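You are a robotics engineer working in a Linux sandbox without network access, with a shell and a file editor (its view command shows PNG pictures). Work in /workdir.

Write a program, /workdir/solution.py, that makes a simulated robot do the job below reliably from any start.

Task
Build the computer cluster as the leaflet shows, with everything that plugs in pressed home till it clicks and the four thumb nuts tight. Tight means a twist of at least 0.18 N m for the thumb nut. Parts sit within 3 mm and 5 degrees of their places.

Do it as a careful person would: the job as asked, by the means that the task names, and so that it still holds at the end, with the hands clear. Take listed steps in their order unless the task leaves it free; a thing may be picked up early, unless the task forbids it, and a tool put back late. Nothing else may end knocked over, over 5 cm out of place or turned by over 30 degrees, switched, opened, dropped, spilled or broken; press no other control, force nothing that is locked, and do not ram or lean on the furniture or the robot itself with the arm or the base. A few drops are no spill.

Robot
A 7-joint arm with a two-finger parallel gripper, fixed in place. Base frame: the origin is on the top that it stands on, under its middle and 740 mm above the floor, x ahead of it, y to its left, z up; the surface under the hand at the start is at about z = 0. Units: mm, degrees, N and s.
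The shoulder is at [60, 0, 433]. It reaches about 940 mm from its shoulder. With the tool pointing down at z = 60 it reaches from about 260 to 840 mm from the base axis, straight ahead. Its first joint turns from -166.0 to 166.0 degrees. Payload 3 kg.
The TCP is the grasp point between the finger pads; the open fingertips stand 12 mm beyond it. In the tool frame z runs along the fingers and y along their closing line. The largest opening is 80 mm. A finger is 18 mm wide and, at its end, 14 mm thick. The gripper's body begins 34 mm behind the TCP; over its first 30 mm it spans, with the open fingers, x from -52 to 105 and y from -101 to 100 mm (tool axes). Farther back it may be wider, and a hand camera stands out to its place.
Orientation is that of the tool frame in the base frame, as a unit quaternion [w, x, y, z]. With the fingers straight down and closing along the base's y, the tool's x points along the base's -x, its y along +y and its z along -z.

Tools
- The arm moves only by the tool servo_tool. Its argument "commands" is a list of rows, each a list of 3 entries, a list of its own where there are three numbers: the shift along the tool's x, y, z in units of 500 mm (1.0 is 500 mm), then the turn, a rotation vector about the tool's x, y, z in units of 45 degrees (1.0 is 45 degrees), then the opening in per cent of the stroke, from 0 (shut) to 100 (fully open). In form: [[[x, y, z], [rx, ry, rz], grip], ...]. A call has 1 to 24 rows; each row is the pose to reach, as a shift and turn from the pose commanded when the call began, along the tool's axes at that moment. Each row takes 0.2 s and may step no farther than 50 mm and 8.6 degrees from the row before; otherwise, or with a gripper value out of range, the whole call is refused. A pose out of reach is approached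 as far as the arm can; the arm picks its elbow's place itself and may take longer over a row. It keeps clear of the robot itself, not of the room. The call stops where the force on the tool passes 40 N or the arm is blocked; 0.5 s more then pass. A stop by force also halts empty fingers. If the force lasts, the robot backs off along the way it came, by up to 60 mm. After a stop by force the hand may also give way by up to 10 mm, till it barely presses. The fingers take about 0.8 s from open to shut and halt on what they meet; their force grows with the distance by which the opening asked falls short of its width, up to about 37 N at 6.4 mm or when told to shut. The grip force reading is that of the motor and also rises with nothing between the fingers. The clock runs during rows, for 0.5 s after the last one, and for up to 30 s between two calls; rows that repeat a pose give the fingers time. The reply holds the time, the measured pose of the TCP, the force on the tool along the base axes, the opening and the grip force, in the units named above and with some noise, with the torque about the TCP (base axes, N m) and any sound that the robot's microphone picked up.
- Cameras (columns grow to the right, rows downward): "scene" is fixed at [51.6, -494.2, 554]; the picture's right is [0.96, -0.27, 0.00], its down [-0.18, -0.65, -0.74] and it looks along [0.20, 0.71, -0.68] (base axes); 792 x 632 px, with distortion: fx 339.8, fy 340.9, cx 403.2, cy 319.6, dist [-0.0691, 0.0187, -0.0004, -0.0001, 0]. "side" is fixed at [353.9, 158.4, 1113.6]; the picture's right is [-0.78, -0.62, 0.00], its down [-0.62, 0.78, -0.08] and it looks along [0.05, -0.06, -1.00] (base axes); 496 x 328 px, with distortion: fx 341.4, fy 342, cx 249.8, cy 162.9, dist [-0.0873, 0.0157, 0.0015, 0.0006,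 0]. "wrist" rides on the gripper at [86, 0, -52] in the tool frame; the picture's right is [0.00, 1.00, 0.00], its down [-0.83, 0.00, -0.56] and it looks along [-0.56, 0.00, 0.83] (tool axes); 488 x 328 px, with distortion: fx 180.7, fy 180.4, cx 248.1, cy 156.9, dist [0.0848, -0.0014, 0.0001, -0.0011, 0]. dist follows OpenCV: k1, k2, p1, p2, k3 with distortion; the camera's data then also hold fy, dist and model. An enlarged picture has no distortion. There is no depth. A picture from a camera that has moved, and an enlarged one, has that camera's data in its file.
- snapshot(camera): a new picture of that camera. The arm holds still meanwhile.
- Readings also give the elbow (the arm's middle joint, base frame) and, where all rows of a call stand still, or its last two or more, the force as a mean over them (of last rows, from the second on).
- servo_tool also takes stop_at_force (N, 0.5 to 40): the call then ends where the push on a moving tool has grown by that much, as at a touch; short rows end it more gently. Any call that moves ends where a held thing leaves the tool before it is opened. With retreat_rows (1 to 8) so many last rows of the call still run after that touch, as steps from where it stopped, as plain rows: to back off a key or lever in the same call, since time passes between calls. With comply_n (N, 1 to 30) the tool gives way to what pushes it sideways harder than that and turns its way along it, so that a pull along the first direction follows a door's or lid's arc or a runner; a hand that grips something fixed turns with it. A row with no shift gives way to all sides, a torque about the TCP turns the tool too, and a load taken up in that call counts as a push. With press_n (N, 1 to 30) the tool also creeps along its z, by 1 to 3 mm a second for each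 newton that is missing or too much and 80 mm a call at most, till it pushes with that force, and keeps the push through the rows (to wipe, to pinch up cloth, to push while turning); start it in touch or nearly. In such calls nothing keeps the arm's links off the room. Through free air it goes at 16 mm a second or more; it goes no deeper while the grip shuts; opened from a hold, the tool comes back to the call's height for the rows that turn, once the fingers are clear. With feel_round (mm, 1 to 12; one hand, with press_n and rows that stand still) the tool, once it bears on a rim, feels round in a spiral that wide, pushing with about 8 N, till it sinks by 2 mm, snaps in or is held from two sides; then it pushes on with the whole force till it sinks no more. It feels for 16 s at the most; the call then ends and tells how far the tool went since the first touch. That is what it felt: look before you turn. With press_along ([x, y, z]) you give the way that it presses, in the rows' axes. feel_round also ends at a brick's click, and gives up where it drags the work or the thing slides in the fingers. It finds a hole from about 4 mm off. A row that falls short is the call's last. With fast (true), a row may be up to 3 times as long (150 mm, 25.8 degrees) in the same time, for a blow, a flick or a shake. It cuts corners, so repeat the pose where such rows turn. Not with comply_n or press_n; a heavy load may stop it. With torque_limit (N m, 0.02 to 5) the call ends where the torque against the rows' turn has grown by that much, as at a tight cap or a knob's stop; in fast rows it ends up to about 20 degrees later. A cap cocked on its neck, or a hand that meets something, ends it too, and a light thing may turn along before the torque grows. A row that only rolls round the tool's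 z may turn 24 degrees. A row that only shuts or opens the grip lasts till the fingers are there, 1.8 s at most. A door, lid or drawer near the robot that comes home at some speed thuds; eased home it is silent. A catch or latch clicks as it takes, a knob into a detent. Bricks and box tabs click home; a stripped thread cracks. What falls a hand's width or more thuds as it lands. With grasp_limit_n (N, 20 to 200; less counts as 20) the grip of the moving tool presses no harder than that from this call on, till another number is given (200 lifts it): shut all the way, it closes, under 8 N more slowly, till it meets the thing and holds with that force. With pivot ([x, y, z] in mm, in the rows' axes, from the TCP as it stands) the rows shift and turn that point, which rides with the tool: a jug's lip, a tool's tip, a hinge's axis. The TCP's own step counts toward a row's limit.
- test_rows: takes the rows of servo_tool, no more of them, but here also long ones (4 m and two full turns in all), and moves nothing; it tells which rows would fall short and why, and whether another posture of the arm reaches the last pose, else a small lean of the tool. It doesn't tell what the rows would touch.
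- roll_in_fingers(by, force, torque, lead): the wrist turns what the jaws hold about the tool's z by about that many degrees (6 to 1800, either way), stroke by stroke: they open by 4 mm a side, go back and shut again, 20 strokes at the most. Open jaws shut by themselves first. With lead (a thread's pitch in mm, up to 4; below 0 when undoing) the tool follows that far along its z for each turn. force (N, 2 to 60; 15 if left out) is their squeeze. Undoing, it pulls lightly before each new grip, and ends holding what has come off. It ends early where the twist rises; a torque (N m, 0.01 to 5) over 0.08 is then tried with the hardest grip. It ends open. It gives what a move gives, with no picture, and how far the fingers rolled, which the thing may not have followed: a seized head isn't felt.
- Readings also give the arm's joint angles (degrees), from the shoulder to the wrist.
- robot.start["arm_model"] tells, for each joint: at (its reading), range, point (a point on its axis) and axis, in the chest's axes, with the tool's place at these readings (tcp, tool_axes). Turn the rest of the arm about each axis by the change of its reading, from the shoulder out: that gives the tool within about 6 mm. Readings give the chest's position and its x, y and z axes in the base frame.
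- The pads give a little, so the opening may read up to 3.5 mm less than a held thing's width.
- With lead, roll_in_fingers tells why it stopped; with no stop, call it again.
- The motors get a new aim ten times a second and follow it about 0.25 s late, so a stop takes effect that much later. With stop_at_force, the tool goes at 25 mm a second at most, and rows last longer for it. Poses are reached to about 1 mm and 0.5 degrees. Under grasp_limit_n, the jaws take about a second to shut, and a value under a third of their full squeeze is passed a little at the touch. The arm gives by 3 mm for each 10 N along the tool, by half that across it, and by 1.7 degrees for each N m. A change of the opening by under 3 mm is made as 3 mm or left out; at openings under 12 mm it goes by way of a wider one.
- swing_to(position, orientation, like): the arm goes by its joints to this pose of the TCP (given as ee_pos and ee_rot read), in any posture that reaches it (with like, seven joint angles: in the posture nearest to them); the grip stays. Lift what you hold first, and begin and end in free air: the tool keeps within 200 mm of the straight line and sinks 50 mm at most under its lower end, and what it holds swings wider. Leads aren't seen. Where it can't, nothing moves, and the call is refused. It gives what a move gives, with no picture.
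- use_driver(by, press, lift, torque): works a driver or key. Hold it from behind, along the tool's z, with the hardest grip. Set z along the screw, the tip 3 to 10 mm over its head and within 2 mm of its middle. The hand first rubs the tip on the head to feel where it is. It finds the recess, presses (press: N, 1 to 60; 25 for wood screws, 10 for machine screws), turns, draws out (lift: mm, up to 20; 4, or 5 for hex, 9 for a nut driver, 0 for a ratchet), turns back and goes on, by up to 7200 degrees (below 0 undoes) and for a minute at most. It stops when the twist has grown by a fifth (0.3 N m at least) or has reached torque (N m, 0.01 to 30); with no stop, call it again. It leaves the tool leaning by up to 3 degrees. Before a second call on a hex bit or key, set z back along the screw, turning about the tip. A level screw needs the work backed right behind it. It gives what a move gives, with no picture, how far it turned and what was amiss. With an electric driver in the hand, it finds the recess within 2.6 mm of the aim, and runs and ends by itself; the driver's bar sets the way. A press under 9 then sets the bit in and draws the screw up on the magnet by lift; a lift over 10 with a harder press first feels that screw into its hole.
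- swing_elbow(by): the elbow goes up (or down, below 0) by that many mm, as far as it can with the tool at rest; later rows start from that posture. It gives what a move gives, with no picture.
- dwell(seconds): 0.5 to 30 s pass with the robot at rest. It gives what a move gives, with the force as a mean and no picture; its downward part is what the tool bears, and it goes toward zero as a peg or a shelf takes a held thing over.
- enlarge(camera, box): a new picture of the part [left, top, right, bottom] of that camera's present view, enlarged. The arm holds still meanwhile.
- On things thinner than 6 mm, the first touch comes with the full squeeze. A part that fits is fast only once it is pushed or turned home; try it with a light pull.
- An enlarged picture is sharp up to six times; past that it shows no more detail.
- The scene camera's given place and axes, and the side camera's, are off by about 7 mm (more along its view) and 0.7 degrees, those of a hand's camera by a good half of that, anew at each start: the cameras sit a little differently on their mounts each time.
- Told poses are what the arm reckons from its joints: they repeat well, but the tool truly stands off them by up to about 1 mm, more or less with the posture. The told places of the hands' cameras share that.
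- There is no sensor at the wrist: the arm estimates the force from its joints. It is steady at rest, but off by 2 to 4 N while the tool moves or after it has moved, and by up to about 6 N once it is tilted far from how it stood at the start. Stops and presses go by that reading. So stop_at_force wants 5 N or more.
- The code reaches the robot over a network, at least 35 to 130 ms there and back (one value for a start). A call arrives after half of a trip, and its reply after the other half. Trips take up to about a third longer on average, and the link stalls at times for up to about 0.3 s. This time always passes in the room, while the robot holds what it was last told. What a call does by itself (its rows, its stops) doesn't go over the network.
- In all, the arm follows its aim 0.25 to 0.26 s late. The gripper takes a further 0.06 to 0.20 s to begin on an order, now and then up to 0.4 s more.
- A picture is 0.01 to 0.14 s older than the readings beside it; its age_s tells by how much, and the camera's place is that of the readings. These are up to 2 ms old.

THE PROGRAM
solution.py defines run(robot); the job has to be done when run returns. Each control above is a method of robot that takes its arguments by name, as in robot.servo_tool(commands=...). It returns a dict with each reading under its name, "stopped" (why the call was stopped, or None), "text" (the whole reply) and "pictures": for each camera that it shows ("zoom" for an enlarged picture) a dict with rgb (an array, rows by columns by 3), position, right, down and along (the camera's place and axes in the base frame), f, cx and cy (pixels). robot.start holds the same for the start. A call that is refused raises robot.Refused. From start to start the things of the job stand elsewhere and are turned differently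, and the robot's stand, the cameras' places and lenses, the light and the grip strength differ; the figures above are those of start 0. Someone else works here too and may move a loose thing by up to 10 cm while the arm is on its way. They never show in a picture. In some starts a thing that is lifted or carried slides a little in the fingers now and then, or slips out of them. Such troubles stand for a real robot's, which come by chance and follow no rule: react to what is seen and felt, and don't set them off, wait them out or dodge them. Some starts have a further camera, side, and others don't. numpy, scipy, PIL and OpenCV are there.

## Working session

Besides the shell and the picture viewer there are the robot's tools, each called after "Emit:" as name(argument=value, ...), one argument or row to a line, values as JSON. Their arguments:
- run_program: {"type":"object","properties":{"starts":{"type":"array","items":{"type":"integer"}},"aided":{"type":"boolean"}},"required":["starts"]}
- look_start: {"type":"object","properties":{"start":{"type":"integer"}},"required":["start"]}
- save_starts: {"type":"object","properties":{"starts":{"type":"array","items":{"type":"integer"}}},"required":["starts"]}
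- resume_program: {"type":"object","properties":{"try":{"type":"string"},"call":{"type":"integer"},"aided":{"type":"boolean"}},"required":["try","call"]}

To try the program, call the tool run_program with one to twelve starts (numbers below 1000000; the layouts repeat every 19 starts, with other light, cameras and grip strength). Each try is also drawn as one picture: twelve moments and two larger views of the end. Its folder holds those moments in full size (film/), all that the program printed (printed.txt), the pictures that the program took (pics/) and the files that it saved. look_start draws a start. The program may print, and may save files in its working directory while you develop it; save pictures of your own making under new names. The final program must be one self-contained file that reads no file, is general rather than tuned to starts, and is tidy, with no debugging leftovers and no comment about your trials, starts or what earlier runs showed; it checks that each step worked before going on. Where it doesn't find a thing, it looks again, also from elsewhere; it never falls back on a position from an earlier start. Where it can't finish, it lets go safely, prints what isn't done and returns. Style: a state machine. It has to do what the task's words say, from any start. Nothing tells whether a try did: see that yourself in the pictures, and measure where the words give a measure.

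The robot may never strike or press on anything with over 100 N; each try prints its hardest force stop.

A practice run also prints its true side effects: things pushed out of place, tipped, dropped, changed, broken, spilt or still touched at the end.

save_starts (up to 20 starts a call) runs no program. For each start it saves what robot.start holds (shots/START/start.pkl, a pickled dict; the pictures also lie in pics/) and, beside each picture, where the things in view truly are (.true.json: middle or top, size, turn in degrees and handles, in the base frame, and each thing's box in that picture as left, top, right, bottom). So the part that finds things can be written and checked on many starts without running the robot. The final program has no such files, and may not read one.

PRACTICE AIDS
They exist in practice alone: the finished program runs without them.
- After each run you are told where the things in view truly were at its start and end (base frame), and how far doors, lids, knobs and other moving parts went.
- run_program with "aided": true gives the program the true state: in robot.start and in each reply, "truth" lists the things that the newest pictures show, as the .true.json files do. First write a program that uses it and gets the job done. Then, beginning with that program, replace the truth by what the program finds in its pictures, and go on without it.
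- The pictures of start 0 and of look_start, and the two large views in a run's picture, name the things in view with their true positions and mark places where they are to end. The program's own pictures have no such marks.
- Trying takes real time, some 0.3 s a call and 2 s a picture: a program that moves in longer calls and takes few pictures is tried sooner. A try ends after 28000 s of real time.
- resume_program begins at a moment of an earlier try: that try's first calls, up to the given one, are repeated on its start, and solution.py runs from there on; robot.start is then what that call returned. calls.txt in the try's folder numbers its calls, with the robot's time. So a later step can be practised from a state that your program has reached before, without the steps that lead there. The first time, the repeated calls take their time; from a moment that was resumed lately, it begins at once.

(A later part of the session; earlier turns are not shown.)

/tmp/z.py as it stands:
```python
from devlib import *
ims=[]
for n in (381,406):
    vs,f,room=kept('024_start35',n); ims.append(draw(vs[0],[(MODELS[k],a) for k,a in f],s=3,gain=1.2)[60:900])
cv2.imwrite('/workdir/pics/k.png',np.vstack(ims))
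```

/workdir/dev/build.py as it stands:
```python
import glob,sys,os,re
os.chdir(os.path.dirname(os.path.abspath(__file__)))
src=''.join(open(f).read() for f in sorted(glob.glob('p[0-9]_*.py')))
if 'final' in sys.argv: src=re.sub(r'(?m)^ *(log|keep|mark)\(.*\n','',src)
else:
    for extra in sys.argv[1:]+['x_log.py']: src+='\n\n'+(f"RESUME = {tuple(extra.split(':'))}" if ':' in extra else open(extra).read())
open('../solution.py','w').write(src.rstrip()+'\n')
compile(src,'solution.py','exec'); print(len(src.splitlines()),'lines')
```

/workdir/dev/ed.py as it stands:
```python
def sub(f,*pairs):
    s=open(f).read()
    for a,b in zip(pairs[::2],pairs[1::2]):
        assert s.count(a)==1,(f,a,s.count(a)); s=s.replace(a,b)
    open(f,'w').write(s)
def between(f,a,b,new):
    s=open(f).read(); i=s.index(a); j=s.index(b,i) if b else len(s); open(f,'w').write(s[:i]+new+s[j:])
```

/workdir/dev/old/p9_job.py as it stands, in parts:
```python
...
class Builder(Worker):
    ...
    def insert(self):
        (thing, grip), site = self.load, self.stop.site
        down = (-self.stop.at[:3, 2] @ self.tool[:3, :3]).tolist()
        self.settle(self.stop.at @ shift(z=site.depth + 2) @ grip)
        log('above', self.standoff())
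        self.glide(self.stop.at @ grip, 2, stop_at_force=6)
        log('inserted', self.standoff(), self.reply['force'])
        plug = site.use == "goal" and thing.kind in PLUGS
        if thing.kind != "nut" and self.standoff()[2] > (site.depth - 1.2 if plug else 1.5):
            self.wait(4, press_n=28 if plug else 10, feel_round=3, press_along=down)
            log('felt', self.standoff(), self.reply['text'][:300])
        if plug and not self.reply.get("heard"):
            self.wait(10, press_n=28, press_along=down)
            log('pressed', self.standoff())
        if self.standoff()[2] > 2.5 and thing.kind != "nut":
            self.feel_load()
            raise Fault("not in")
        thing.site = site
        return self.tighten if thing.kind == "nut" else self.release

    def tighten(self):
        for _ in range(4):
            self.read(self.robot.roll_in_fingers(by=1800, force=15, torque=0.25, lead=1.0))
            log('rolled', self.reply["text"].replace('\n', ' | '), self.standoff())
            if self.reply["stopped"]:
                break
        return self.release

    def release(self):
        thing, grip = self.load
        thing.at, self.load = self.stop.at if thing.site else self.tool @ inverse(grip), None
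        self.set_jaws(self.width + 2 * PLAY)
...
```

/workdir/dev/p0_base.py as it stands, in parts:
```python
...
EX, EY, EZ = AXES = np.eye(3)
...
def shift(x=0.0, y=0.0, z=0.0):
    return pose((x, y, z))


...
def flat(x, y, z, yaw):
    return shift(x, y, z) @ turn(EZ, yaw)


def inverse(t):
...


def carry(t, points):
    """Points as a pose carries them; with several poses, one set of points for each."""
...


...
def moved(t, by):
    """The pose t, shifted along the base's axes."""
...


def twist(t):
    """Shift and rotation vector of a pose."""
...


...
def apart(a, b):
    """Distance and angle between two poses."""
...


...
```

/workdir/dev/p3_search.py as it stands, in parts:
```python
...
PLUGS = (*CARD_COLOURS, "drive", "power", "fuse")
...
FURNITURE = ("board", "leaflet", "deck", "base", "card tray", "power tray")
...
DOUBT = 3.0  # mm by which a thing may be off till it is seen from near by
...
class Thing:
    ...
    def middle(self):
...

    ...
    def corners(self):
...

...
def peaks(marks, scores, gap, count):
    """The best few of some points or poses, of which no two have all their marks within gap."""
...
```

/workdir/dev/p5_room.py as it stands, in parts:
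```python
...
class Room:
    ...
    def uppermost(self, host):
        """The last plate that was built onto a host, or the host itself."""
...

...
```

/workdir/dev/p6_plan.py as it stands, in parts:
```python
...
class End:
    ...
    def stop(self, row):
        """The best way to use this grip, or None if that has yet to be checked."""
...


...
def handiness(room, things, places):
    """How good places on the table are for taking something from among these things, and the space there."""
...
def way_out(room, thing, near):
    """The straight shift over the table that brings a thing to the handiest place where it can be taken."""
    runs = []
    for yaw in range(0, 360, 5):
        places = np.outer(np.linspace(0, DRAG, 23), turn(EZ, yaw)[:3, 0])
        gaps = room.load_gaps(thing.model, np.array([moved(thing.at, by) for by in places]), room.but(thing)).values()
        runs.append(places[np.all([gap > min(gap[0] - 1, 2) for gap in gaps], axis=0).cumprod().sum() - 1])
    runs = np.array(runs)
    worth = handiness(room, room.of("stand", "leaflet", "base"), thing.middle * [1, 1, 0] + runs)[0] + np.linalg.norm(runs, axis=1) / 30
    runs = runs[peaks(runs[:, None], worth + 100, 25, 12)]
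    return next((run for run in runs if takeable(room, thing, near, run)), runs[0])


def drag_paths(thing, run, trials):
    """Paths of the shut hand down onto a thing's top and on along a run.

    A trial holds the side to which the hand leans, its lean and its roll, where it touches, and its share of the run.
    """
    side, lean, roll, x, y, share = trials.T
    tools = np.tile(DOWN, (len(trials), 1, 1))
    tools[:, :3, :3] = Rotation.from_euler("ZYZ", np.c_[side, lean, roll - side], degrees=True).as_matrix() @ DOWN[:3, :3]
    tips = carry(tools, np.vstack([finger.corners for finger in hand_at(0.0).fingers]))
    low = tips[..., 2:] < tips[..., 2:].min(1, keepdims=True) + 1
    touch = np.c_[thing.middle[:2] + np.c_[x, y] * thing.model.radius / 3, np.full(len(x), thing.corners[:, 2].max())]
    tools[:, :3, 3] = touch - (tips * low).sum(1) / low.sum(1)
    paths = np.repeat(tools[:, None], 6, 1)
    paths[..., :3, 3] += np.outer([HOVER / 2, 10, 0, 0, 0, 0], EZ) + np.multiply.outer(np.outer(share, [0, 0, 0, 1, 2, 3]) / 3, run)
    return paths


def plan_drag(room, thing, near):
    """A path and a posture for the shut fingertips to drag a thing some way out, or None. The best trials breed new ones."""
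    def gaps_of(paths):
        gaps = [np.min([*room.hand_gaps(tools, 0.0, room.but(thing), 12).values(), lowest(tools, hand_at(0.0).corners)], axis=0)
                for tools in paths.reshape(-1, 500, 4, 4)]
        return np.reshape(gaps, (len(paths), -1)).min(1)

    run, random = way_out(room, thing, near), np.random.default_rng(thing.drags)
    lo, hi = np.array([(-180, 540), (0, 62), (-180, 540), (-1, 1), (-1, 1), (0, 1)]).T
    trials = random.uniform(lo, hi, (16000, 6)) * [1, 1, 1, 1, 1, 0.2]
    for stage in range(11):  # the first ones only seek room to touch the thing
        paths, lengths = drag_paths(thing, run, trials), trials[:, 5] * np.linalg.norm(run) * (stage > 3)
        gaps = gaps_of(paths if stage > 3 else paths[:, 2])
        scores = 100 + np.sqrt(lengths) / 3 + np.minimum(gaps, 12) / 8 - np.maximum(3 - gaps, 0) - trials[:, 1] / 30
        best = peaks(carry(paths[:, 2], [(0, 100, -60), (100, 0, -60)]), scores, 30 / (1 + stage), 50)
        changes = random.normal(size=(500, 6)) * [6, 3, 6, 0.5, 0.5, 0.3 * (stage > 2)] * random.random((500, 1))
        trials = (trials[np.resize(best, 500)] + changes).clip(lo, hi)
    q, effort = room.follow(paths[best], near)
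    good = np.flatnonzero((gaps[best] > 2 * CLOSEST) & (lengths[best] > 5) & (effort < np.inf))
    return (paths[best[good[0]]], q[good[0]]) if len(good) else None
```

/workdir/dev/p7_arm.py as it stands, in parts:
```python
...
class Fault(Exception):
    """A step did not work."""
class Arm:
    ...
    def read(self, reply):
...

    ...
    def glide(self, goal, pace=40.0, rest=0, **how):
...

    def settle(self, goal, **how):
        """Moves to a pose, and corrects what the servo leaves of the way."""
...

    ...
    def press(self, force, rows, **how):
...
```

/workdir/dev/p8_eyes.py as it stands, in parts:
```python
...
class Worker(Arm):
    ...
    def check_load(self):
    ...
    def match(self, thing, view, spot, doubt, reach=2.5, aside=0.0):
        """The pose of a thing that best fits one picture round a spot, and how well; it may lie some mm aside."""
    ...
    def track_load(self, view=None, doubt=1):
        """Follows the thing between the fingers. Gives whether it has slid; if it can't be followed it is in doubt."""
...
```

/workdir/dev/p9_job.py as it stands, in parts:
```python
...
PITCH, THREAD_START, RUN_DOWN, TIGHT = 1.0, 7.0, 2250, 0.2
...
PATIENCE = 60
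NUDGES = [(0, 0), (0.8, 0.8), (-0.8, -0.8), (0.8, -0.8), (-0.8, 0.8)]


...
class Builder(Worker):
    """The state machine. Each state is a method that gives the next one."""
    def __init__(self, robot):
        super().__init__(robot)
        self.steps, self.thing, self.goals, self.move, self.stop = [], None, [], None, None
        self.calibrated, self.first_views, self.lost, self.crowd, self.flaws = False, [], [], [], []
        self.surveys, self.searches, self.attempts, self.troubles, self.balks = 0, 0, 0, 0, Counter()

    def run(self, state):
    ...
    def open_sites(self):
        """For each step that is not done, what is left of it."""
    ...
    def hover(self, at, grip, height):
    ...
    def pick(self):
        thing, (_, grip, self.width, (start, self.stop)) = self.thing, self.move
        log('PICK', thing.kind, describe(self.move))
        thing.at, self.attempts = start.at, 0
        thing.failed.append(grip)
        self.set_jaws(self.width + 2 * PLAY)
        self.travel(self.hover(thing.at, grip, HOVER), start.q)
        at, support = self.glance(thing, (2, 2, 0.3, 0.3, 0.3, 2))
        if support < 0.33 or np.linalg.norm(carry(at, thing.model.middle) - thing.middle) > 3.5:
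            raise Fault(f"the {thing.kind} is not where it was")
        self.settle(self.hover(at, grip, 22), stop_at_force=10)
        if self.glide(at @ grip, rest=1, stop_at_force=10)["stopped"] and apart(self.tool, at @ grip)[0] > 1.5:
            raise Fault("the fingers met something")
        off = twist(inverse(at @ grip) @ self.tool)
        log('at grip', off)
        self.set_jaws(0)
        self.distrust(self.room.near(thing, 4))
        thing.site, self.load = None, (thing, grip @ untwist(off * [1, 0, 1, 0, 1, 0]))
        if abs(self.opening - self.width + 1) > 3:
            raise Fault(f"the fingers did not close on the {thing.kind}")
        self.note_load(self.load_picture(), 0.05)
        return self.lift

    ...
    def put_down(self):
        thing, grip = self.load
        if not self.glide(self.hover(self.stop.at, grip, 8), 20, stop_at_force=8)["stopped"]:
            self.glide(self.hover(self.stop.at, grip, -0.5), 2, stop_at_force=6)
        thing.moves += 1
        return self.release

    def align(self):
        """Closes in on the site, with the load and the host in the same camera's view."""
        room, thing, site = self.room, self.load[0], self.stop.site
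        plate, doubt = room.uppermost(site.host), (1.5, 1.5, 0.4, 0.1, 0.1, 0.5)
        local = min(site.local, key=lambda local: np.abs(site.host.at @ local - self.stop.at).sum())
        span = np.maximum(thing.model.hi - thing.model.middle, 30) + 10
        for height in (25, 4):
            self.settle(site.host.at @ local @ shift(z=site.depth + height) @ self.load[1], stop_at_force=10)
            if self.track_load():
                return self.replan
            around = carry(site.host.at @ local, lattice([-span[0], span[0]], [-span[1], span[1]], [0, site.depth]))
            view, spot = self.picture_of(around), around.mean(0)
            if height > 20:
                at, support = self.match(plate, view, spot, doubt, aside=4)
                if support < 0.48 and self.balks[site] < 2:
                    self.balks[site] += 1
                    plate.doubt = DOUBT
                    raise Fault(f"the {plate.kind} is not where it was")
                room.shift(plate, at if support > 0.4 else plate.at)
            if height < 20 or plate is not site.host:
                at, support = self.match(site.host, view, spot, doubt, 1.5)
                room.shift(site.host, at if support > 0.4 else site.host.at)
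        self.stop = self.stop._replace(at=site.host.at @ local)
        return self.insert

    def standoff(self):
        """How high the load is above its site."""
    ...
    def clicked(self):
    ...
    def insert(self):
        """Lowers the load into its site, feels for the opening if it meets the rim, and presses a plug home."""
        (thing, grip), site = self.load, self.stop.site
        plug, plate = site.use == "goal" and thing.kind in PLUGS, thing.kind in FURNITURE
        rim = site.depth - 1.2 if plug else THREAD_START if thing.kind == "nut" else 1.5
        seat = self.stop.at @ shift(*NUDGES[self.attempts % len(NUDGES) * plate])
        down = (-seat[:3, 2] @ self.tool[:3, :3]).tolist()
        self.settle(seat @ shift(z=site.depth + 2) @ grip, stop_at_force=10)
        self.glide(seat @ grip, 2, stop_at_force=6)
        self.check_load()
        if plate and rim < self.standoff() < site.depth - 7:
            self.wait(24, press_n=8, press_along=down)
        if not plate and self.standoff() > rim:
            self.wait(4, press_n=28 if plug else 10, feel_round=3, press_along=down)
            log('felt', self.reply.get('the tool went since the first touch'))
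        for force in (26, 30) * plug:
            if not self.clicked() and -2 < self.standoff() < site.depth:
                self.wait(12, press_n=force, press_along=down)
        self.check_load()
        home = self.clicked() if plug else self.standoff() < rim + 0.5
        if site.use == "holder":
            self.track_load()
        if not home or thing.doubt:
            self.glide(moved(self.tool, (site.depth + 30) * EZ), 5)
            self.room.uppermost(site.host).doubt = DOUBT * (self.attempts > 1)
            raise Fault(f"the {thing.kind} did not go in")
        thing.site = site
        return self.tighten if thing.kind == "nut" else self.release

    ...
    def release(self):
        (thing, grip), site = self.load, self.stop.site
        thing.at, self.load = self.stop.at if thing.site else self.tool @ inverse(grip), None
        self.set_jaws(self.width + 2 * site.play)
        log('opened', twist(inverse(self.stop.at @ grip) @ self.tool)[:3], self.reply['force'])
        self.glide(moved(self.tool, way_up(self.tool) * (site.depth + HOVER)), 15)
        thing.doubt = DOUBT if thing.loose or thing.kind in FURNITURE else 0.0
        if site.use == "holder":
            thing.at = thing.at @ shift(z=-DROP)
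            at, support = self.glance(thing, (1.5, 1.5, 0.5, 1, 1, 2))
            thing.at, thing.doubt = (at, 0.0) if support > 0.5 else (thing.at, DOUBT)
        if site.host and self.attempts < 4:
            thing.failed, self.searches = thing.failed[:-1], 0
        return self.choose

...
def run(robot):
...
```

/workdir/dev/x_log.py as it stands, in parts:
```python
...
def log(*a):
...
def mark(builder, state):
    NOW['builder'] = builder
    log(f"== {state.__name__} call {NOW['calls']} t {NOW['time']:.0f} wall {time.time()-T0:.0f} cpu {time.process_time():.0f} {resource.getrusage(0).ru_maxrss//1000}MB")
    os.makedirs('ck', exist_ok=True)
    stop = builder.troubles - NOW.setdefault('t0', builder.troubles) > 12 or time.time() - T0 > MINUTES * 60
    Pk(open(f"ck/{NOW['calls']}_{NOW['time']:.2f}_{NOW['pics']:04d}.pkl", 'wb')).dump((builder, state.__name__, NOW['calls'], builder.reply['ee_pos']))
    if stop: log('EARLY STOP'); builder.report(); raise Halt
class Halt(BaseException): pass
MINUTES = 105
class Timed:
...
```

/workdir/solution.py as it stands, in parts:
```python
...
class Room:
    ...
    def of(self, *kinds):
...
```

```bash
cd /workdir/dev; cat > /tmp/e1.py <<'P'
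from ed import *
sub('p6_plan.py','''    A trial holds the side to which the hand leans, its lean and its roll, where it touches, and its share of the run.
    """
    side, lean, roll, x, y, share = trials.T
''','''    A trial holds the side to which the hand leans, its lean and its roll, its share of the run, and where it touches.
    """
    (side, lean, roll, share), body = trials.T[:4], thing.model.solids[0]
''','''    touch = np.c_[thing.middle[:2] + np.c_[x, y] * thing.model.radius / 3, np.full(len(x), thing.corners[:, 2].max())]
''','''    touch = carry(thing.at, body.middle + (body.half - 3.5) * trials[:, 4:]) * [1, 1, 0] + thing.corners[:, 2].max() * EZ
''','(-180, 540), (-1, 1), (-1, 1), (0, 1)]','(-180, 540), (0, 1), *[(-1, 1)] * 3]',
'(16000, 6)) * [1, 1, 1, 1, 1, 0.2]','(16000, 7)) * [1, 1, 1, 0.2, 1, 1, 1]','trials[:, 5] * np.linalg','trials[:, 3] * np.linalg',
'(500, 6)) * [6, 3, 6, 0.5, 0.5, 0.3 * (stage > 2)]','(500, 7)) * [6, 3, 6, 0.3 * (stage > 2), 0.5, 0.5, 0.5]',
'''        scores = 100 + np.sqrt(lengths) / 3 + np.minimum(gaps, 12) / 8 - np.maximum(3 - gaps, 0) - trials[:, 1] / 30
''','''        scores = 100 + np.sqrt(lengths) / 3 + np.minimum(gaps, 12) / 8 - np.maximum(3 - gaps, 0) - trials[:, 1] / 30
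        scores -= (trials[:, 4:] ** 2).sum(1) / 8
''')
P
PYTHONPATH=. python3 /tmp/e1.py; python3 z.py 2>&1| cut -c1-250 | head -46
```

```text
[184.53  89.45   7.91] 22.4s z [-0.41  0.23 -0.88] by [ 0.   39.18  0.  ] gap {None: 12.9, 'stand': 6.6, 'base': 7.1} route True
  then True None
[184.53 128.63   7.91] 19.0s z [-0.5   0.19 -0.85] by [-8.41 10.02  0.  ] gap {None: 27.0, 'stand': 4.1, 'base': 3.3} route True
  then True None
[176.13 138.65   7.91] 20.8s z [-0.51  0.2  -0.83] by [-3.74  4.46  0.  ] gap {None: 28.2, 'stand': 3.2, 'base': 2.8} route True
  then True None
[172.38 143.11   7.91] 15.4s z [-0.37  0.02 -0.93] by [-4.62  5.51  0.  ] gap {None: 29.3, 'stand': 5.6, 'base': 2.8} route True
  then True None
[167.76 148.62   7.91] 19.6s z [-0.48 -0.72 -0.49] by [-55.17  65.75   0.  ] gap {None: 30.0, 'stand': 4.4, 'board': 19.2, 'base': 3.5, 'card tray': 30.0, 'drive': 3.8} route True
  then False 7.7 w36 tcp[19 26 18] -> table 55° [130. 210.   4.] 55° [ 35. 566.   4.]
[130.83 228.29   5.17] 21.2s z [-0.04 -0.48 -0.87] by [-55.    95.26   0.  ] gap {None: 30.0, 'stand': 9.0, 'board': 17.2, 'base': 9.5, 'drive': 16.9} route True
  then False 2.1 w30 tcp[12  0 15] -> table 0° [ 69. 310.   5.] 0° [ 285. -425.    5.]
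```

```bash
cd /workdir/dev; cat > /tmp/e1.py <<'P'
from ed import *
sub('p6_plan.py','''    worth = handiness(room, room.of("stand", "leaflet", "base"), thing.middle * [1, 1, 0] + runs)[0] + np.linalg.norm(runs, axis=1) / 30
    runs = runs[peaks(runs[:, None], worth + 100, 25, 12)]
''','''    worth = sum(handiness(room, room.of("stand", "leaflet"), thing.middle * [1, 1, 0] + share * runs)[0] for share in (0.5, 1))
    runs = runs[peaks(runs[:, None], 100 + worth + np.linalg.norm(runs, axis=1) / 20, 25, 12)]
''')
sub('p9_job.py','''        thing.at, self.attempts = start.at, 0
''','''        thing.at, self.attempts, self.misses = start.at, 0, 0
''','''        if self.glide(at @ grip, rest=1, stop_at_force=10)["stopped"] and apart(self.tool, at @ grip)[0] > 1.5:
            raise Fault("the fingers met something")
''','''        if self.glide(at @ grip, rest=1, stop_at_force=10)["stopped"] and apart(self.tool, at @ grip)[0] < 5:
            self.glide(self.hover(at, grip, 1), 2, 1, stop_at_force=10)
        if apart(self.tool, at @ grip)[0] > 2.5:
            raise Fault(f"the fingers did not get round the {thing.kind}")
''','''        self.surveys, self.searches, self.attempts, self.troubles, self.balks = 0, 0, 0, 0, Counter()
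''','''        self.surveys, self.searches, self.attempts, self.misses, self.troubles, self.balks = 0, 0, 0, 0, 0, Counter()
''','''            self.glide(self.hover(self.stop.at, grip, -0.5), 2, stop_at_force=6)
''','''            self.glide(self.hover(self.stop.at, grip, -0.5 - 15 * bool(thing.doubt)), 2, stop_at_force=6)
        if thing.kind in FURNITURE and self.standoff() > 3:
            self.press(10, 24)
''','''            thing.at, thing.doubt = (at, 0.0) if support > 0.5 else (thing.at, DOUBT)
''','''            plain = support > 0.5 and not self.attempts and abs(grip[1, 1]) > 0.9
            thing.at, thing.doubt = (at, 0.0) if plain else (thing.at, DOUBT)
''')
between('p9_job.py','''        plug, plate = site.use == "goal"''','''        thing.site = site
''','''        plug = site.use == "goal" and thing.kind in PLUGS
        rim = 2.5 if plug else THREAD_START if thing.kind == "nut" else 1.5
        self.settle(self.stop.at @ shift(z=site.depth + 2) @ grip, stop_at_force=10)
        self.glide(self.stop.at @ grip, 2, stop_at_force=6)
        self.check_load()
        if self.standoff() > rim:
            self.press(28 if plug else 10, 4, feel_round=3)
            log('felt', self.reply.get('the tool went since the first touch'))
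        if thing.kind in FURNITURE and rim < self.standoff() < site.depth - 5:
            self.press(8, 24)
        for force in (26, 30) * plug:
            if not self.clicked() and -2 < self.standoff() < site.depth - 1:
                self.press(force, 12)
        self.check_load()
        home = self.clicked() if plug else self.standoff() < rim + 0.5
        if site.use == "holder":
            self.track_load()
        if not home or thing.doubt:
            self.misses += 1
            self.glide(moved(self.tool, (site.depth + 30) * EZ), 5)
            self.room.uppermost(site.host).doubt = DOUBT * (self.misses > 1)
            thing.doubt = DOUBT if self.misses > 1 else thing.doubt
            raise Fault(f"the {thing.kind} did not go in")
''')
sub('p9_job.py','''NUDGES = [(0, 0), (0.8, 0.8), (-0.8, -0.8), (0.8, -0.8), (-0.8, 0.8)]
''','')
P
PYTHONPATH=. python3 /tmp/e1.py; python3 z.py 2>&1| cut -c1-200 | head -46; python3 t_st.py 024 drive 2>&1 | grep -A2 "'goal'" | cut -c1-900; python3 t_st.py 024 spacer | cut -c1-400; grep -h "^felt" ../runs/024_*/log.txt | cut -c1-150 | sort | uniq -c | sort -rn | head -5; grep -h "feel_round" ../runs/024_start19/replies.txt | sed 's/time:.*chest axes[^|]*//' | cut -c1-500 | head -4
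```

```text
[184.53  89.45   7.91] 25.8s z [-0.41  0.23 -0.88] by [ 0.   39.18  0.  ] gap {None: 12.9, 'stand': 6.6, 'base': 7.1} route True
  then True None
[184.53 128.63   7.91] 19.4s z [-0.5   0.19 -0.85] by [-8.41 10.02  0.  ] gap {None: 27.0, 'stand': 4.1, 'base': 3.3} route True
  then True None
[176.13 138.65   7.91] 19.2s z [-0.51  0.2  -0.83] by [-3.74  4.46  0.  ] gap {None: 28.2, 'stand': 3.2, 'base': 2.8} route True
  then True None
[172.38 143.11   7.91] 18.5s z [-0.37  0.02 -0.93] by [-4.62  5.51  0.  ] gap {None: 29.3, 'stand': 5.6, 'base': 2.8} route True
  then True None
[167.76 148.62   7.91] 19.7s z [-0.48 -0.72 -0.49] by [-55.17  65.75   0.  ] gap {None: 30.0, 'stand': 4.4, 'board': 19.2, 'base': 3.5, 'card tray': 30.0, 'drive': 3.8} route True
  then False 7.7 w36 tcp[19 26 18] -> table 55° [130. 210.   4.] 55° [ 35. 566.   4.]
[130.83 228.29   5.17] 17.8s z [-0.04 -0.48 -0.87] by [-55.    95.26   0.  ] gap {None: 30.0, 'stand': 9.0, 'board': 17.2, 'base': 9.5, 'drive': 16.9} route True
  then False 2.1 w30 tcp[12  0 15] -> table 0° [ 69. 310.   5.] 0° [ 285. -425.    5.]
('drive', 'goal') 55 fail 26
   ok first: -0.1 1.1 1.2 1.2 1.3 1.4 1.4 1.4 1.7 1.9 2.0 2.7 2.8 3.5 3.9 4.1 4.3 4.5 4.7 4.7 4.7 4.7 4.8F 5.1F 5.1F 5.2F 5.3F 5.4F 5.4F
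   fail: 25@929 w10 4.6,4.3 | 25@953 w10 4.3,2.2 | 25@1021 w10 -0.4,-1.2 | 25@1322 w10 3.4,1.2 | 25@1396 w10 0.7,-1.4 | 25@1463 w10 -0.2,-2.2 | 25@1486 w10 0.8,-0.8 | 25@1607 w10 4.0,2.9 | 25@1631 w10 -0.3,-3.7 | 25@1654 w10 0.5,-3.1 | 25@1727 w10 -0.2,-0.9 | 27@782 w10 0.1,-0.2 | 27@806 w10 -0.1,-0.2 | 27@830 w10 -0.1,-0.3 | 27@904 w10 0.1,0.0 | 27@928 w10 1.0,0.9 | 27@952 w10 1.0,0.8 | 27@1026 w10 -0.1 | 27@1050 w10 0.3,0.2 | 27@1115 w10 0.3,-1.2 | 27@1139 w10 -0.0,-1.3 | 27@1163 w10 -0.8,-1.6 | 27@1237 w10 0.3,-0.7 | 35@1051 w10 4.2,4.0 | 35@1075 w10 4.4,4.2 | 35@1099 w10 4.4,4.3
('spacer', 'goal') 24 fail 0
   ok first: -0.3 -0.1 -0.1 -0.0 -0.0 0.1 0.1 0.2 0.4 0.4 0.4 0.8 0.8 0.9 7.1F 25.9F 33.4F 35.4F 35.8F 42.7F 68.7F 69.2F 70.7F 71.2F
   fail: 
      1 felt [3.4, -0.7, -0.3]
      1 felt [3.0, -0.5, 0.0]
      1 felt [2.5, -0.3, -0.1]
      1 felt [2.2, -0.2, -5.2]
      1 felt [1.8, -0.8, -6.5]
611 servo_tool {'press_n': 28, 'feel_round': 3, 'press_along': [-0.004957584935894159, -0.010567671570643129, 0.9999318710138095]} [0. 0. 0.] | heard: snap | hardest press of base, trunk or arm so far: 35 N | stops so far: 2, the hardest at 40 N | stopped in row 4: it sank and bears again, or is held from two sides; the commanded pose is now the measured one
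714 servo_tool {'press_n': 28, 'feel_round': 3, 'press_along': [0.0764178288472985, -0.0011658043489295709, 0.9970752009424801]} [0. 0. 0.] | heard: snap | hardest press of base, trunk or arm so far: 35 N | stops so far: 2, the hardest at 40 N | stopped in row 4: it sank and bears again, or is held from two sides; the commanded pose is now the measured one
1063 servo_tool {'press_n': 28, 'feel_round': 3, 'press_along': [-0.07052558411474924, -0.002752168633621333, 0.9975061741929674]} [0. 0. 0.] | heard: snap | hardest press of base, trunk or arm so far: 35 N | stops so far: 2, the hardest at 40 N | stopped in row 4: it sank and bears again, or is held from two sides; the commanded pose is now the measured one
1147 servo_tool {'press_n': 28, 'feel_round': 3, 'press_along': [-0.010694089321820621, 0.005824300809714412, 0.9999258542380332]} [0. 0. 0.] | heard: snap | hardest press of base, trunk or arm so far: 35 N | stops so far: 2, the hardest at 40 N | stopped in row 4: it sank and bears again, or is held from two sides; the commanded pose is now the measured one
```

```bash
cd /workdir/runs; python3 - <<'P'
import re,glob,collections
import numpy as np
S=collections.defaultdict(list)
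for f in sorted(glob.glob('024_*/log.txt')):
    kind=None; n=0; L=open(f).read().split('\n')
    for i,l in enumerate(L):
        m=re.match(r'PICK (\w+)',l)
        if m: kind=m[1] if m[1] not in('red','blue','yellow','purple') else 'card'
        if l.startswith('== align'): n=0; al=True
        elif l.startswith('=='): al=False
        m=re.search(r'\[(\d+)\] glance ([a-z ]+) ([\d.]+) \[([^\]]*)\]',l)
        if m and al:
            S[kind,m[2],n].append(float(m[3])); n+=1
            if 'not where' in L[i+1]: print(f[:11],kind,l[:90], '->', next((x[:90] for x in L[i:] if 'close in site' in x),''))
for k,v in sorted(S.items()): print(k,len(v),np.percentile(v,[0,10,50]).round(2))
P
```

```text
024_start19 deck [304] glance board 0.0 [ 0. -0.  0.] [ 0.  0. -0.] -> [308] close in site board 0.82 [-0.25 -0.01 -0.13 -0.11 -0.26 -0.04]
024_start24 spacer [274] glance board 0.48 [ 0.31 -0.48  0.11] [-0.01 -0.01 -0.21] -> [278] close in site board 0.69 [ 0.43 -0.05  0.54  0.25 -0.26 -0.33]
024_start24 spacer [289] glance board 0.46 [-0.16  0.25  0.03] [-0.02 -0.01 -0.16] -> [298] close in site board 0.71 [-0.29  0.02 -0.21 -0.07 -0.09 -0.09]
024_start33 spacer [293] glance board 0.41 [-3.23 -2.52  0.01] [-0.    0.   -0.26] -> [297] close in site board 0.7 [ 1.06  1.13 -0.07  0.24 -0.07 -0.95]
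024_start35 deck [370] glance board 0.0 [ 0.  0. -0.] [-0.  0.  0.] -> [374] close in site board 0.72 [ 0.2  -0.21 -0.44 -0.12 -0.21  0.04]
024_start36 spacer [310] glance board 0.46 [-0.01 -0.15 -0.05] [-0.02  0.    0.46] -> [314] close in site board 0.69 [-0.21  2.38 -0.3  -0.02  0.08  1.36]
024_start36 deck [337] glance board 0.0 [0. 0. 0.] [-0. -0. -0.] -> [341] close in site board 0.75 [ 1.34 -1.83 -0.04 -0.02  0.08 -0.8 ]
('board', 'base', 0) 16 [0.54 0.56 0.7 ]
('board', 'base', 1) 15 [0.57 0.58 0.72]
('card', 'board', 0) 46 [0.56 0.59 0.62]
('card', 'board', 1) 46 [0.55 0.6  0.67]
('card', 'card tray', 0) 50 [0.57 0.74 0.82]
('card', 'card tray', 1) 50 [0.6  0.68 0.75]
('deck', 'base', 1) 14 [0.36 0.42 0.52]
('deck', 'base', 2) 14 [0.39 0.42 0.57]
('deck', 'board', 0) 17 [0.   0.   0.58]
('drive', 'board', 0) 55 [0.59 0.61 0.68]
('drive', 'board', 1) 55 [0.62 0.66 0.71]
('drive', 'card tray', 0) 31 [0.67 0.72 0.76]
('drive', 'card tray', 1) 31 [0.62 0.68 0.76]
('drive', 'power tray', 0) 13 [0.53 0.64 0.75]
('drive', 'power tray', 1) 13 [0.59 0.67 0.74]
('fuse', 'board', 0) 6 [0.62 0.62 0.66]
('fuse', 'board', 1) 6 [0.6  0.64 0.69]
('fuse', 'card tray', 0) 1 [0.79 0.79 0.79]
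('fuse', 'card tray', 1) 1 [0.79 0.79 0.79]
('fuse', 'power tray', 0) 5 [0.6  0.63 0.72]
('fuse', 'power tray', 1) 5 [0.7  0.71 0.74]
('nut', 'base', 1) 12 [0.51 0.53 0.76]
('nut', 'base', 2) 12 [0.49 0.57 0.65]
('nut', 'deck', 0) 12 [0.6  0.63 0.72]
('power', 'board', 0) 7 [0.66 0.67 0.73]
('power', 'board', 1) 7 [0.51 0.53 0.76]
('power', 'power tray', 0) 6 [0.57 0.6  0.72]
('power', 'power tray', 1) 6 [0.62 0.66 0.72]
('spacer', 'base', 1) 24 [0.47 0.52 0.62]
('spacer', 'base', 2) 24 [0.49 0.53 0.6 ]
('spacer', 'board', 0) 28 [0.41 0.47 0.58]
```

```bash
cd /workdir/dev; cat > /tmp/e1.py <<'P'
from ed import *
sub('p9_job.py','support < 0.48 and self.balks','support < 0.43 and self.balks',
'''        if site.host and self.attempts < 4:
''','''        if any(kind == "deck" for step in self.open_sites()[:1] for kind, _ in step):
            self.room.of("board")[0].doubt = DOUBT
        if site.host and self.attempts < 4:
''')
sub('x_log.py',"> 12 or time","> TROUBLES or time","MINUTES = 105","MINUTES, TROUBLES = globals().get('LIMITS', (135, 22))")
P
PYTHONPATH=. python3 /tmp/e1.py; cat > x_deck.py <<'P'
LIMITS = (32, 8)
OFFS = [(0, 0, 0), (2, 0, 0), (0, -2.5, 0), (0, 0, 0.9), (-2, 2, 0.3)]
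_steps, _insert = leaflet_steps, Builder.insert
def leaflet_steps(room):
    s = _steps(room); return [s[0], s[6]]
def insert(self):
    thing = self.load[0]
    if self.stop.site.use != 'goal': return _insert(self)
    n = NOW.get(thing.kind, 0); NOW[thing.kind] = n + 1
    offs = OFFS if thing.kind == 'deck' else OFFS[2:3]
    if n >= len(offs): return _insert(self) if thing.kind == 'board' else None
    good = self.stop; x, y, yaw = offs[n]; self.stop = good._replace(at=good.at @ flat(x, y, 0, yaw))
    try: _insert(self); ok = 'ok'
    except Fault: ok = 'FAIL'
    self.stop = good
    log('TRIAL', thing.kind, offs[n], ok, twist(inverse(good.at) @ self.tool @ inverse(self.load[1])))
    thing.site, thing.doubt, self.misses, self.attempts = None, 0.0, 0, 0
    self.room.uppermost(good.site.host).doubt = 0.0
    self.glide(moved(self.tool, (good.site.depth + 30 - self.standoff()) * EZ), 6)
    return self.align
Builder.insert = insert
P
python3 build.py x_deck.py
```

```text
2510 lines
```

Emit:
run_program(
  starts=[32,21,34,35,19,33],
  aided=true,
)

```text
start 32: the program ran to its end; ended at 627 s after 449 calls; force stops 0; side effects: cl deck is still touched; picture: runs/026_start32/film.png
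truly, at the start (base frame, mm): carrier board middle [219.0, 427.0, 6.0], turned -113.0 degrees; spacer tube middle [388.0, 35.0, 30.0], turned 77.0 degrees; spacer tube middle [439.0, 83.0, 30.0], turned 66.0 degrees; spacer tube middle [295.0, -238.0, 30.0], turned 150.0 degrees; spacer tube middle [477.0, 5.0, 30.0], turned -47.0 degrees; fan deck middle [152.0, -256.0, 12.0], turned -102.0 degrees; red computer card middle [358.0, 480.0, 9.0], turned 65.0 degrees; plug-in drive middle [169.0, 237.0, 5.0], turned -94.0 degrees; yellow computer card middle [460.0, 150.0, 8.0], turned 160.0 degrees; plug-in drive middle [296.0, 412.0, 8.0], turned 155.0 degrees; blue computer card middle [185.0, 90.0, 8.0], turned 166.0 degrees; plug-in drive middle [401.0, 175.0, 5.0], turned -135.0 degrees; purple computer card middle [457.0, 449.0, 8.0], turned 21.0 degrees; plug-in drive middle [301.0, 476.0, 13.0], turned 157.0 degrees; power module middle [392.0, -451.0, 10.0], turned -155.0 degrees; plug-in fuse middle [291.0, -114.0, 3.0], turned 113.0 degrees
truly, at the end (base frame, mm): carrier board middle [283.0, 50.0, 22.0], turned -90.0 degrees; spacer tube middle [388.0, 35.0, 30.0], turned 77.0 degrees; spacer tube middle [439.0, 83.0, 30.0], turned 66.0 degrees; spacer tube middle [295.0, -238.0, 30.0], turned 150.0 degrees; spacer tube middle [477.0, 5.0, 30.0], turned -47.0 degrees; fan deck middle [283.0, 49.0, 105.0], turned 90.0 degrees; red computer card middle [358.0, 480.0, 9.0], turned 65.0 degrees; plug-in drive middle [169.0, 237.0, 5.0], turned -94.0 degrees; yellow computer card middle [460.0, 150.0, 8.0], turned 160.0 degrees; plug-in drive middle [75.0, 500.0, 5.0], turned 180.0 degrees; blue computer card middle [101.0, 219.0, 8.0], turned 167.0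 degrees; plug-in drive middle [401.0, 175.0, 5.0], turned -135.0 degrees; purple computer card middle [457.0, 449.0, 8.0], turned 21.0 degrees; plug-in drive middle [74.0, 600.0, 5.0], turned 1.0 degrees; power module middle [392.0, -451.0, 10.0], turned -155.0 degrees; plug-in fuse middle [291.0, -114.0, 3.0], turned 113.0 degrees
Not done: 1 x deck not built in

start 21: the program ran to its end; ended at 543 s after 432 calls; force stops 0; side effects: cl deck is still touched; picture: runs/026_start21/film.png
truly, at the start (base frame, mm): carrier board middle [174.0, 440.0, 6.0], turned -107.0 degrees; spacer tube middle [327.0, 8.0, 30.0], turned 8.0 degrees; spacer tube middle [397.0, 255.0, 30.0], turned -17.0 degrees; spacer tube middle [200.0, -264.0, 30.0], turned -155.0 degrees; spacer tube middle [579.0, -251.0, 30.0], turned -36.0 degrees; fan deck middle [217.0, -116.0, 12.0], turned -94.0 degrees; red computer card middle [348.0, 546.0, 8.0], turned 90.0 degrees; plug-in drive middle [131.0, 229.0, 5.0], turned -118.0 degrees; yellow computer card middle [444.0, 309.0, 8.0], turned -90.0 degrees; plug-in drive middle [103.0, 443.0, 6.0], turned 163.0 degrees; blue computer card middle [393.0, 64.0, 8.0], turned 56.0 degrees; plug-in drive middle [397.0, 183.0, 5.0], turned 10.0 degrees; purple computer card middle [443.0, 572.0, 8.0], turned 155.0 degrees; plug-in drive middle [118.0, 344.0, 7.0], turned -110.0 degrees; power module middle [401.0, -43.0, 14.0], turned 8.0 degrees; plug-in fuse middle [475.0, 42.0, 3.0], turned 18.0 degrees
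truly, at the end (base frame, mm): carrier board middle [283.0, 150.0, 22.0], turned -90.0 degrees; spacer tube middle [397.0, 255.0, 30.0], turned -17.0 degrees; spacer tube middle [200.0, -264.0, 30.0], turned -155.0 degrees; spacer tube middle [579.0, -251.0, 30.0], turned -36.0 degrees; fan deck middle [282.0, 150.0, 105.0], turned 91.0 degrees; red computer card middle [348.0, 546.0, 8.0], turned 90.0 degrees; plug-in drive middle [125.0, 234.0, 5.0], turned -121.0 degrees; yellow computer card middle [444.0, 309.0, 8.0], turned -90.0 degrees; plug-in drive middle [74.0, 700.0, 5.0], turned 150.0 degrees; plug-in drive middle [397.0, 183.0, 5.0], turned 10.0 degrees; purple computer card middle [443.0, 572.0, 8.0], turned 155.0 degrees; plug-in drive middle [102.0, -400.0, 5.0], turned 150.0 degrees; power module middle [401.0, -43.0, 14.0], turned 8.0 degrees; plug-in fuse middle [475.0, 42.0, 3.0], turned 18.0 degrees; thumb nut middle [461.0, 155.0, 8.0], turned -144.0 degrees; thumb nut middle [383.0, 137.0, 8.0], turned 166.0 degrees
Not done: 1 x deck not built in

start 34: the program ran to its end; ended at 554 s after 466 calls; force stops 0; side effects: cl deck is still touched; picture: runs/026_start34/film.png
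truly, at the start (base frame, mm): carrier board middle [537.0, 323.0, 6.0], turned -147.0 degrees; spacer tube middle [399.0, -141.0, 30.0], turned 150.0 degrees; spacer tube middle [80.0, -250.0, 30.0], turned 2.0 degrees; spacer tube middle [514.0, 18.0, 30.0], turned 128.0 degrees; spacer tube middle [344.0, -399.0, 30.0], turned 57.0 degrees; fan deck middle [186.0, -119.0, 12.0], turned -136.0 degrees; red computer card middle [722.0, 289.0, 8.0], turned 45.0 degrees; plug-in drive middle [822.0, 288.0, 5.0], turned 58.0 degrees; yellow computer card middle [822.0, 177.0, 8.0], turned -90.0 degrees; plug-in drive middle [757.0, 213.0, 8.0], turned 44.0 degrees; blue computer card middle [622.0, 23.0, 8.0], turned -111.0 degrees; plug-in drive middle [450.0, 345.0, 6.0], turned 123.0 degrees; purple computer card middle [681.0, 62.0, 12.0], turned -24.0 degrees; plug-in drive middle [560.0, 258.0, 6.0], turned -57.0 degrees; power module middle [454.0, -126.0, 10.0], turned 137.0 degrees; plug-in fuse middle [444.0, -52.0, 3.0], turned -57.0 degrees
truly, at the end (base frame, mm): carrier board middle [364.0, 54.0, 22.0], turned -143.0 degrees; spacer tube middle [399.0, -141.0, 30.0], turned 150.0 degrees; spacer tube middle [80.0, -250.0, 30.0], turned 2.0 degrees; spacer tube middle [514.0, 18.0, 30.0], turned 128.0 degrees; spacer tube middle [344.0, -399.0, 30.0], turned 57.0 degrees; fan deck middle [364.0, 53.0, 105.0], turned -143.0 degrees; red computer card middle [722.0, 289.0, 8.0], turned 45.0 degrees; plug-in drive middle [822.0, 288.0, 5.0], turned 58.0 degrees; yellow computer card middle [822.0, 177.0, 8.0], turned -90.0 degrees; plug-in drive middle [757.0, 213.0, 8.0], turned 44.0 degrees; blue computer card middle [622.0, 23.0, 8.0], turned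 -111.0 degrees; plug-in drive middle [174.0, -527.0, 5.0], turned -180.0 degrees; purple computer card middle [681.0, 62.0, 12.0], turned -24.0 degrees; plug-in drive middle [327.0, 275.0, 5.0], turned -121.0 degrees; power module middle [454.0, -126.0, 10.0], turned 137.0 degrees; plug-in fuse middle [444.0, -52.0, 3.0], turned -57.0 degrees
Not done: 1 x deck not built in

start 35: the program ran to its end; ended at 1120 s after 1178 calls; force stops 0; side effects: cl spacer is still touched; picture: runs/026_start35/film.png
truly, at the start (base frame, mm): carrier board middle [197.0, 613.0, 6.0], turned -85.0 degrees; spacer tube middle [366.0, -64.0, 30.0], turned -134.0 degrees; spacer tube middle [359.0, 60.0, 34.0], turned 64.0 degrees; spacer tube middle [575.0, 26.0, 30.0], turned 52.0 degrees; spacer tube middle [349.0, 170.0, 34.0], turned -14.0 degrees; fan deck middle [198.0, 81.0, 12.0], turned -91.0 degrees; red computer card middle [400.0, 403.0, 8.0], turned 132.0 degrees; plug-in drive middle [268.0, 582.0, 6.0], turned 5.0 degrees; yellow computer card middle [490.0, 599.0, 8.0], turned 0.0 degrees; plug-in drive middle [283.0, 769.0, 5.0], turned 43.0 degrees; blue computer card middle [503.0, 695.0, 8.0], turned -37.0 degrees; plug-in drive middle [401.0, 477.0, 5.0], turned 2.0 degrees; purple computer card middle [382.0, 577.0, 29.0], turned 130.0 degrees; plug-in drive middle [153.0, 512.0, 7.0], turned 151.0 degrees; power module middle [205.0, -110.0, 10.0], turned -23.0 degrees; plug-in fuse middle [561.0, 79.0, 3.0], turned 147.0 degrees
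truly, at the end (base frame, mm): carrier board middle [282.0, 350.0, 22.0], turned -90.0 degrees; spacer tube middle [366.0, -64.0, 30.0], turned -134.0 degrees; spacer tube middle [374.0, -199.0, 30.0], turned -55.0 degrees; spacer tube middle [575.0, 26.0, 30.0], turned 52.0 degrees; spacer tube middle [574.0, -100.0, 80.0], turned -161.0 degrees; fan deck middle [285.0, 350.0, 69.0], turned -90.0 degrees; red computer card middle [400.0, 403.0, 8.0], turned 132.0 degrees; plug-in drive middle [526.0, -199.0, 5.0], turned -120.0 degrees; yellow computer card middle [490.0, 599.0, 8.0], turned 0.0 degrees; plug-in drive middle [283.0, 769.0, 5.0], turned 43.0 degrees; blue computer card middle [503.0, 695.0, 8.0], turned -37.0 degrees; plug-in drive middle [401.0, 477.0, 5.0], turned 2.0 degrees; purple computer card middle [124.0, 624.0, 8.0], turned -1.0 degrees; plug-in drive middle [75.0, 400.0, 5.0], turned -151.0 degrees; power module middle [205.0, -110.0, 10.0], turned -23.0 degrees; plug-in fuse middle [561.0, 79.0, 3.0], turned 147.0 degrees
Not done: 1 x deck not built in

start 19: the program ran to its end; ended at 1051 s after 1308 calls; force stops 0; side effects: none; picture: runs/026_start19/film.png
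truly, at the start (base frame, mm): carrier board middle [629.0, 271.0, 6.0], turned -137.0 degrees; spacer tube middle [274.0, 39.0, 30.0], turned 78.0 degrees; spacer tube middle [469.0, -354.0, 30.0], turned -46.0 degrees; spacer tube middle [517.0, -157.0, 30.0], turned 167.0 degrees; spacer tube middle [430.0, -266.0, 7.0], turned 49.0 degrees; fan deck middle [190.0, -113.0, 12.0], turned -142.0 degrees; red computer card middle [587.0, -33.0, 8.0], turned -149.0 degrees; plug-in drive middle [360.0, 223.0, 5.0], turned -63.0 degrees; yellow computer card middle [648.0, 67.0, 15.0], turned 54.0 degrees; plug-in drive middle [417.0, 293.0, 5.0], turned 65.0 degrees; blue computer card middle [455.0, -101.0, 8.0], turned 140.0 degrees; plug-in drive middle [520.0, 324.0, 5.0], turned 14.0 degrees; purple computer card middle [636.0, 31.0, 8.0], turned 139.0 degrees; plug-in drive middle [873.0, 75.0, 5.0], turned 134.0 degrees; power module middle [368.0, -331.0, 10.0], turned -32.0 degrees; plug-in fuse middle [78.0, -242.0, 3.0], turned -178.0 degrees
truly, at the end (base frame, mm): carrier board middle [448.0, 49.0, 22.0], turned -136.0 degrees; spacer tube middle [274.0, 39.0, 30.0], turned 78.0 degrees; spacer tube middle [350.0, -450.0, 30.0], turned -35.0 degrees; spacer tube middle [517.0, -157.0, 30.0], turned 167.0 degrees; spacer tube middle [430.0, -266.0, 7.0], turned 49.0 degrees; fan deck middle [385.0, -64.0, 47.0], turned 136.0 degrees; red computer card middle [587.0, -33.0, 8.0], turned -149.0 degrees; plug-in drive middle [360.0, 223.0, 5.0], turned -63.0 degrees; yellow computer card middle [275.0, -500.0, 8.0], turned 0.0 degrees; plug-in drive middle [417.0, 293.0, 5.0], turned 65.0 degrees; blue computer card middle [448.0, -124.0, 8.0],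 turned 139.0 degrees; plug-in drive middle [520.0, 324.0, 5.0], turned 14.0 degrees; purple computer card middle [637.0, 31.0, 8.0], turned 139.0 degrees; plug-in drive middle [873.0, 75.0, 5.0], turned 134.0 degrees; power module middle [368.0, -331.0, 10.0], turned -32.0 degrees; plug-in fuse middle [78.0, -242.0, 3.0], turned -178.0 degrees
Not done: 1 x deck not built in

start 33: the program ran to its end; ended at 477 s after 375 calls; force stops 0; side effects: cl deck is still touched; picture: runs/026_start33/film.png
truly, at the start (base frame, mm): carrier board middle [86.0, 293.0, 6.0], turned -165.0 degrees; spacer tube middle [439.0, -265.0, 34.0], turned 178.0 degrees; spacer tube middle [495.0, -227.0, 7.0], turned 89.0 degrees; spacer tube middle [361.0, -292.0, 34.0], turned 116.0 degrees; spacer tube middle [564.0, -236.0, 30.0], turned 0.0 degrees; fan deck middle [175.0, -261.0, 12.0], turned -79.0 degrees; red computer card middle [413.0, 125.0, 8.0], turned 72.0 degrees; plug-in drive middle [431.0, 202.0, 5.0], turned -161.0 degrees; yellow computer card middle [519.0, 322.0, 8.0], turned 1.0 degrees; plug-in drive middle [297.0, 286.0, 5.0], turned 105.0 degrees; blue computer card middle [438.0, 4.0, 8.0], turned 154.0 degrees; plug-in drive middle [365.0, 509.0, 5.0], turned 93.0 degrees; purple computer card middle [509.0, 392.0, 8.0], turned 9.0 degrees; plug-in drive middle [249.0, 445.0, 5.0], turned -95.0 degrees; power module middle [397.0, -128.0, 14.0], turned 25.0 degrees; plug-in fuse middle [311.0, -404.0, 3.0], turned -144.0 degrees
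truly, at the end (base frame, mm): carrier board middle [283.0, 50.0, 22.0], turned -90.0 degrees; spacer tube middle [439.0, -265.0, 34.0], turned 178.0 degrees; spacer tube middle [495.0, -227.0, 7.0], turned 89.0 degrees; spacer tube middle [564.0, -236.0, 30.0], turned 0.0 degrees; fan deck middle [282.0, 50.0, 106.0], turned 90.0 degrees; red computer card middle [413.0, 125.0, 8.0], turned 72.0 degrees; plug-in drive middle [431.0, 202.0, 5.0], turned -161.0 degrees; yellow computer card middle [519.0, 322.0, 8.0], turned 1.0 degrees; plug-in drive middle [297.0, 286.0, 5.0], turned 105.0 degrees; blue computer card middle [438.0, 4.0, 8.0], turned 154.0 degrees; plug-in drive middle [365.0, 509.0, 5.0], turned 93.0 degrees; purple computer card middle [509.0, 392.0, 8.0], turned 9.0 degrees; plug-in drive middle [249.0, 445.0, 5.0], turned -95.0 degrees; power module middle [397.0, -128.0, 14.0], turned 25.0 degrees; plug-in fuse middle [311.0, -404.0, 3.0], turned -144.0 degrees; thumb nut middle [459.0, -151.0, 10.0], turned -21.0 degrees
Not done: 1 x deck not built in
```

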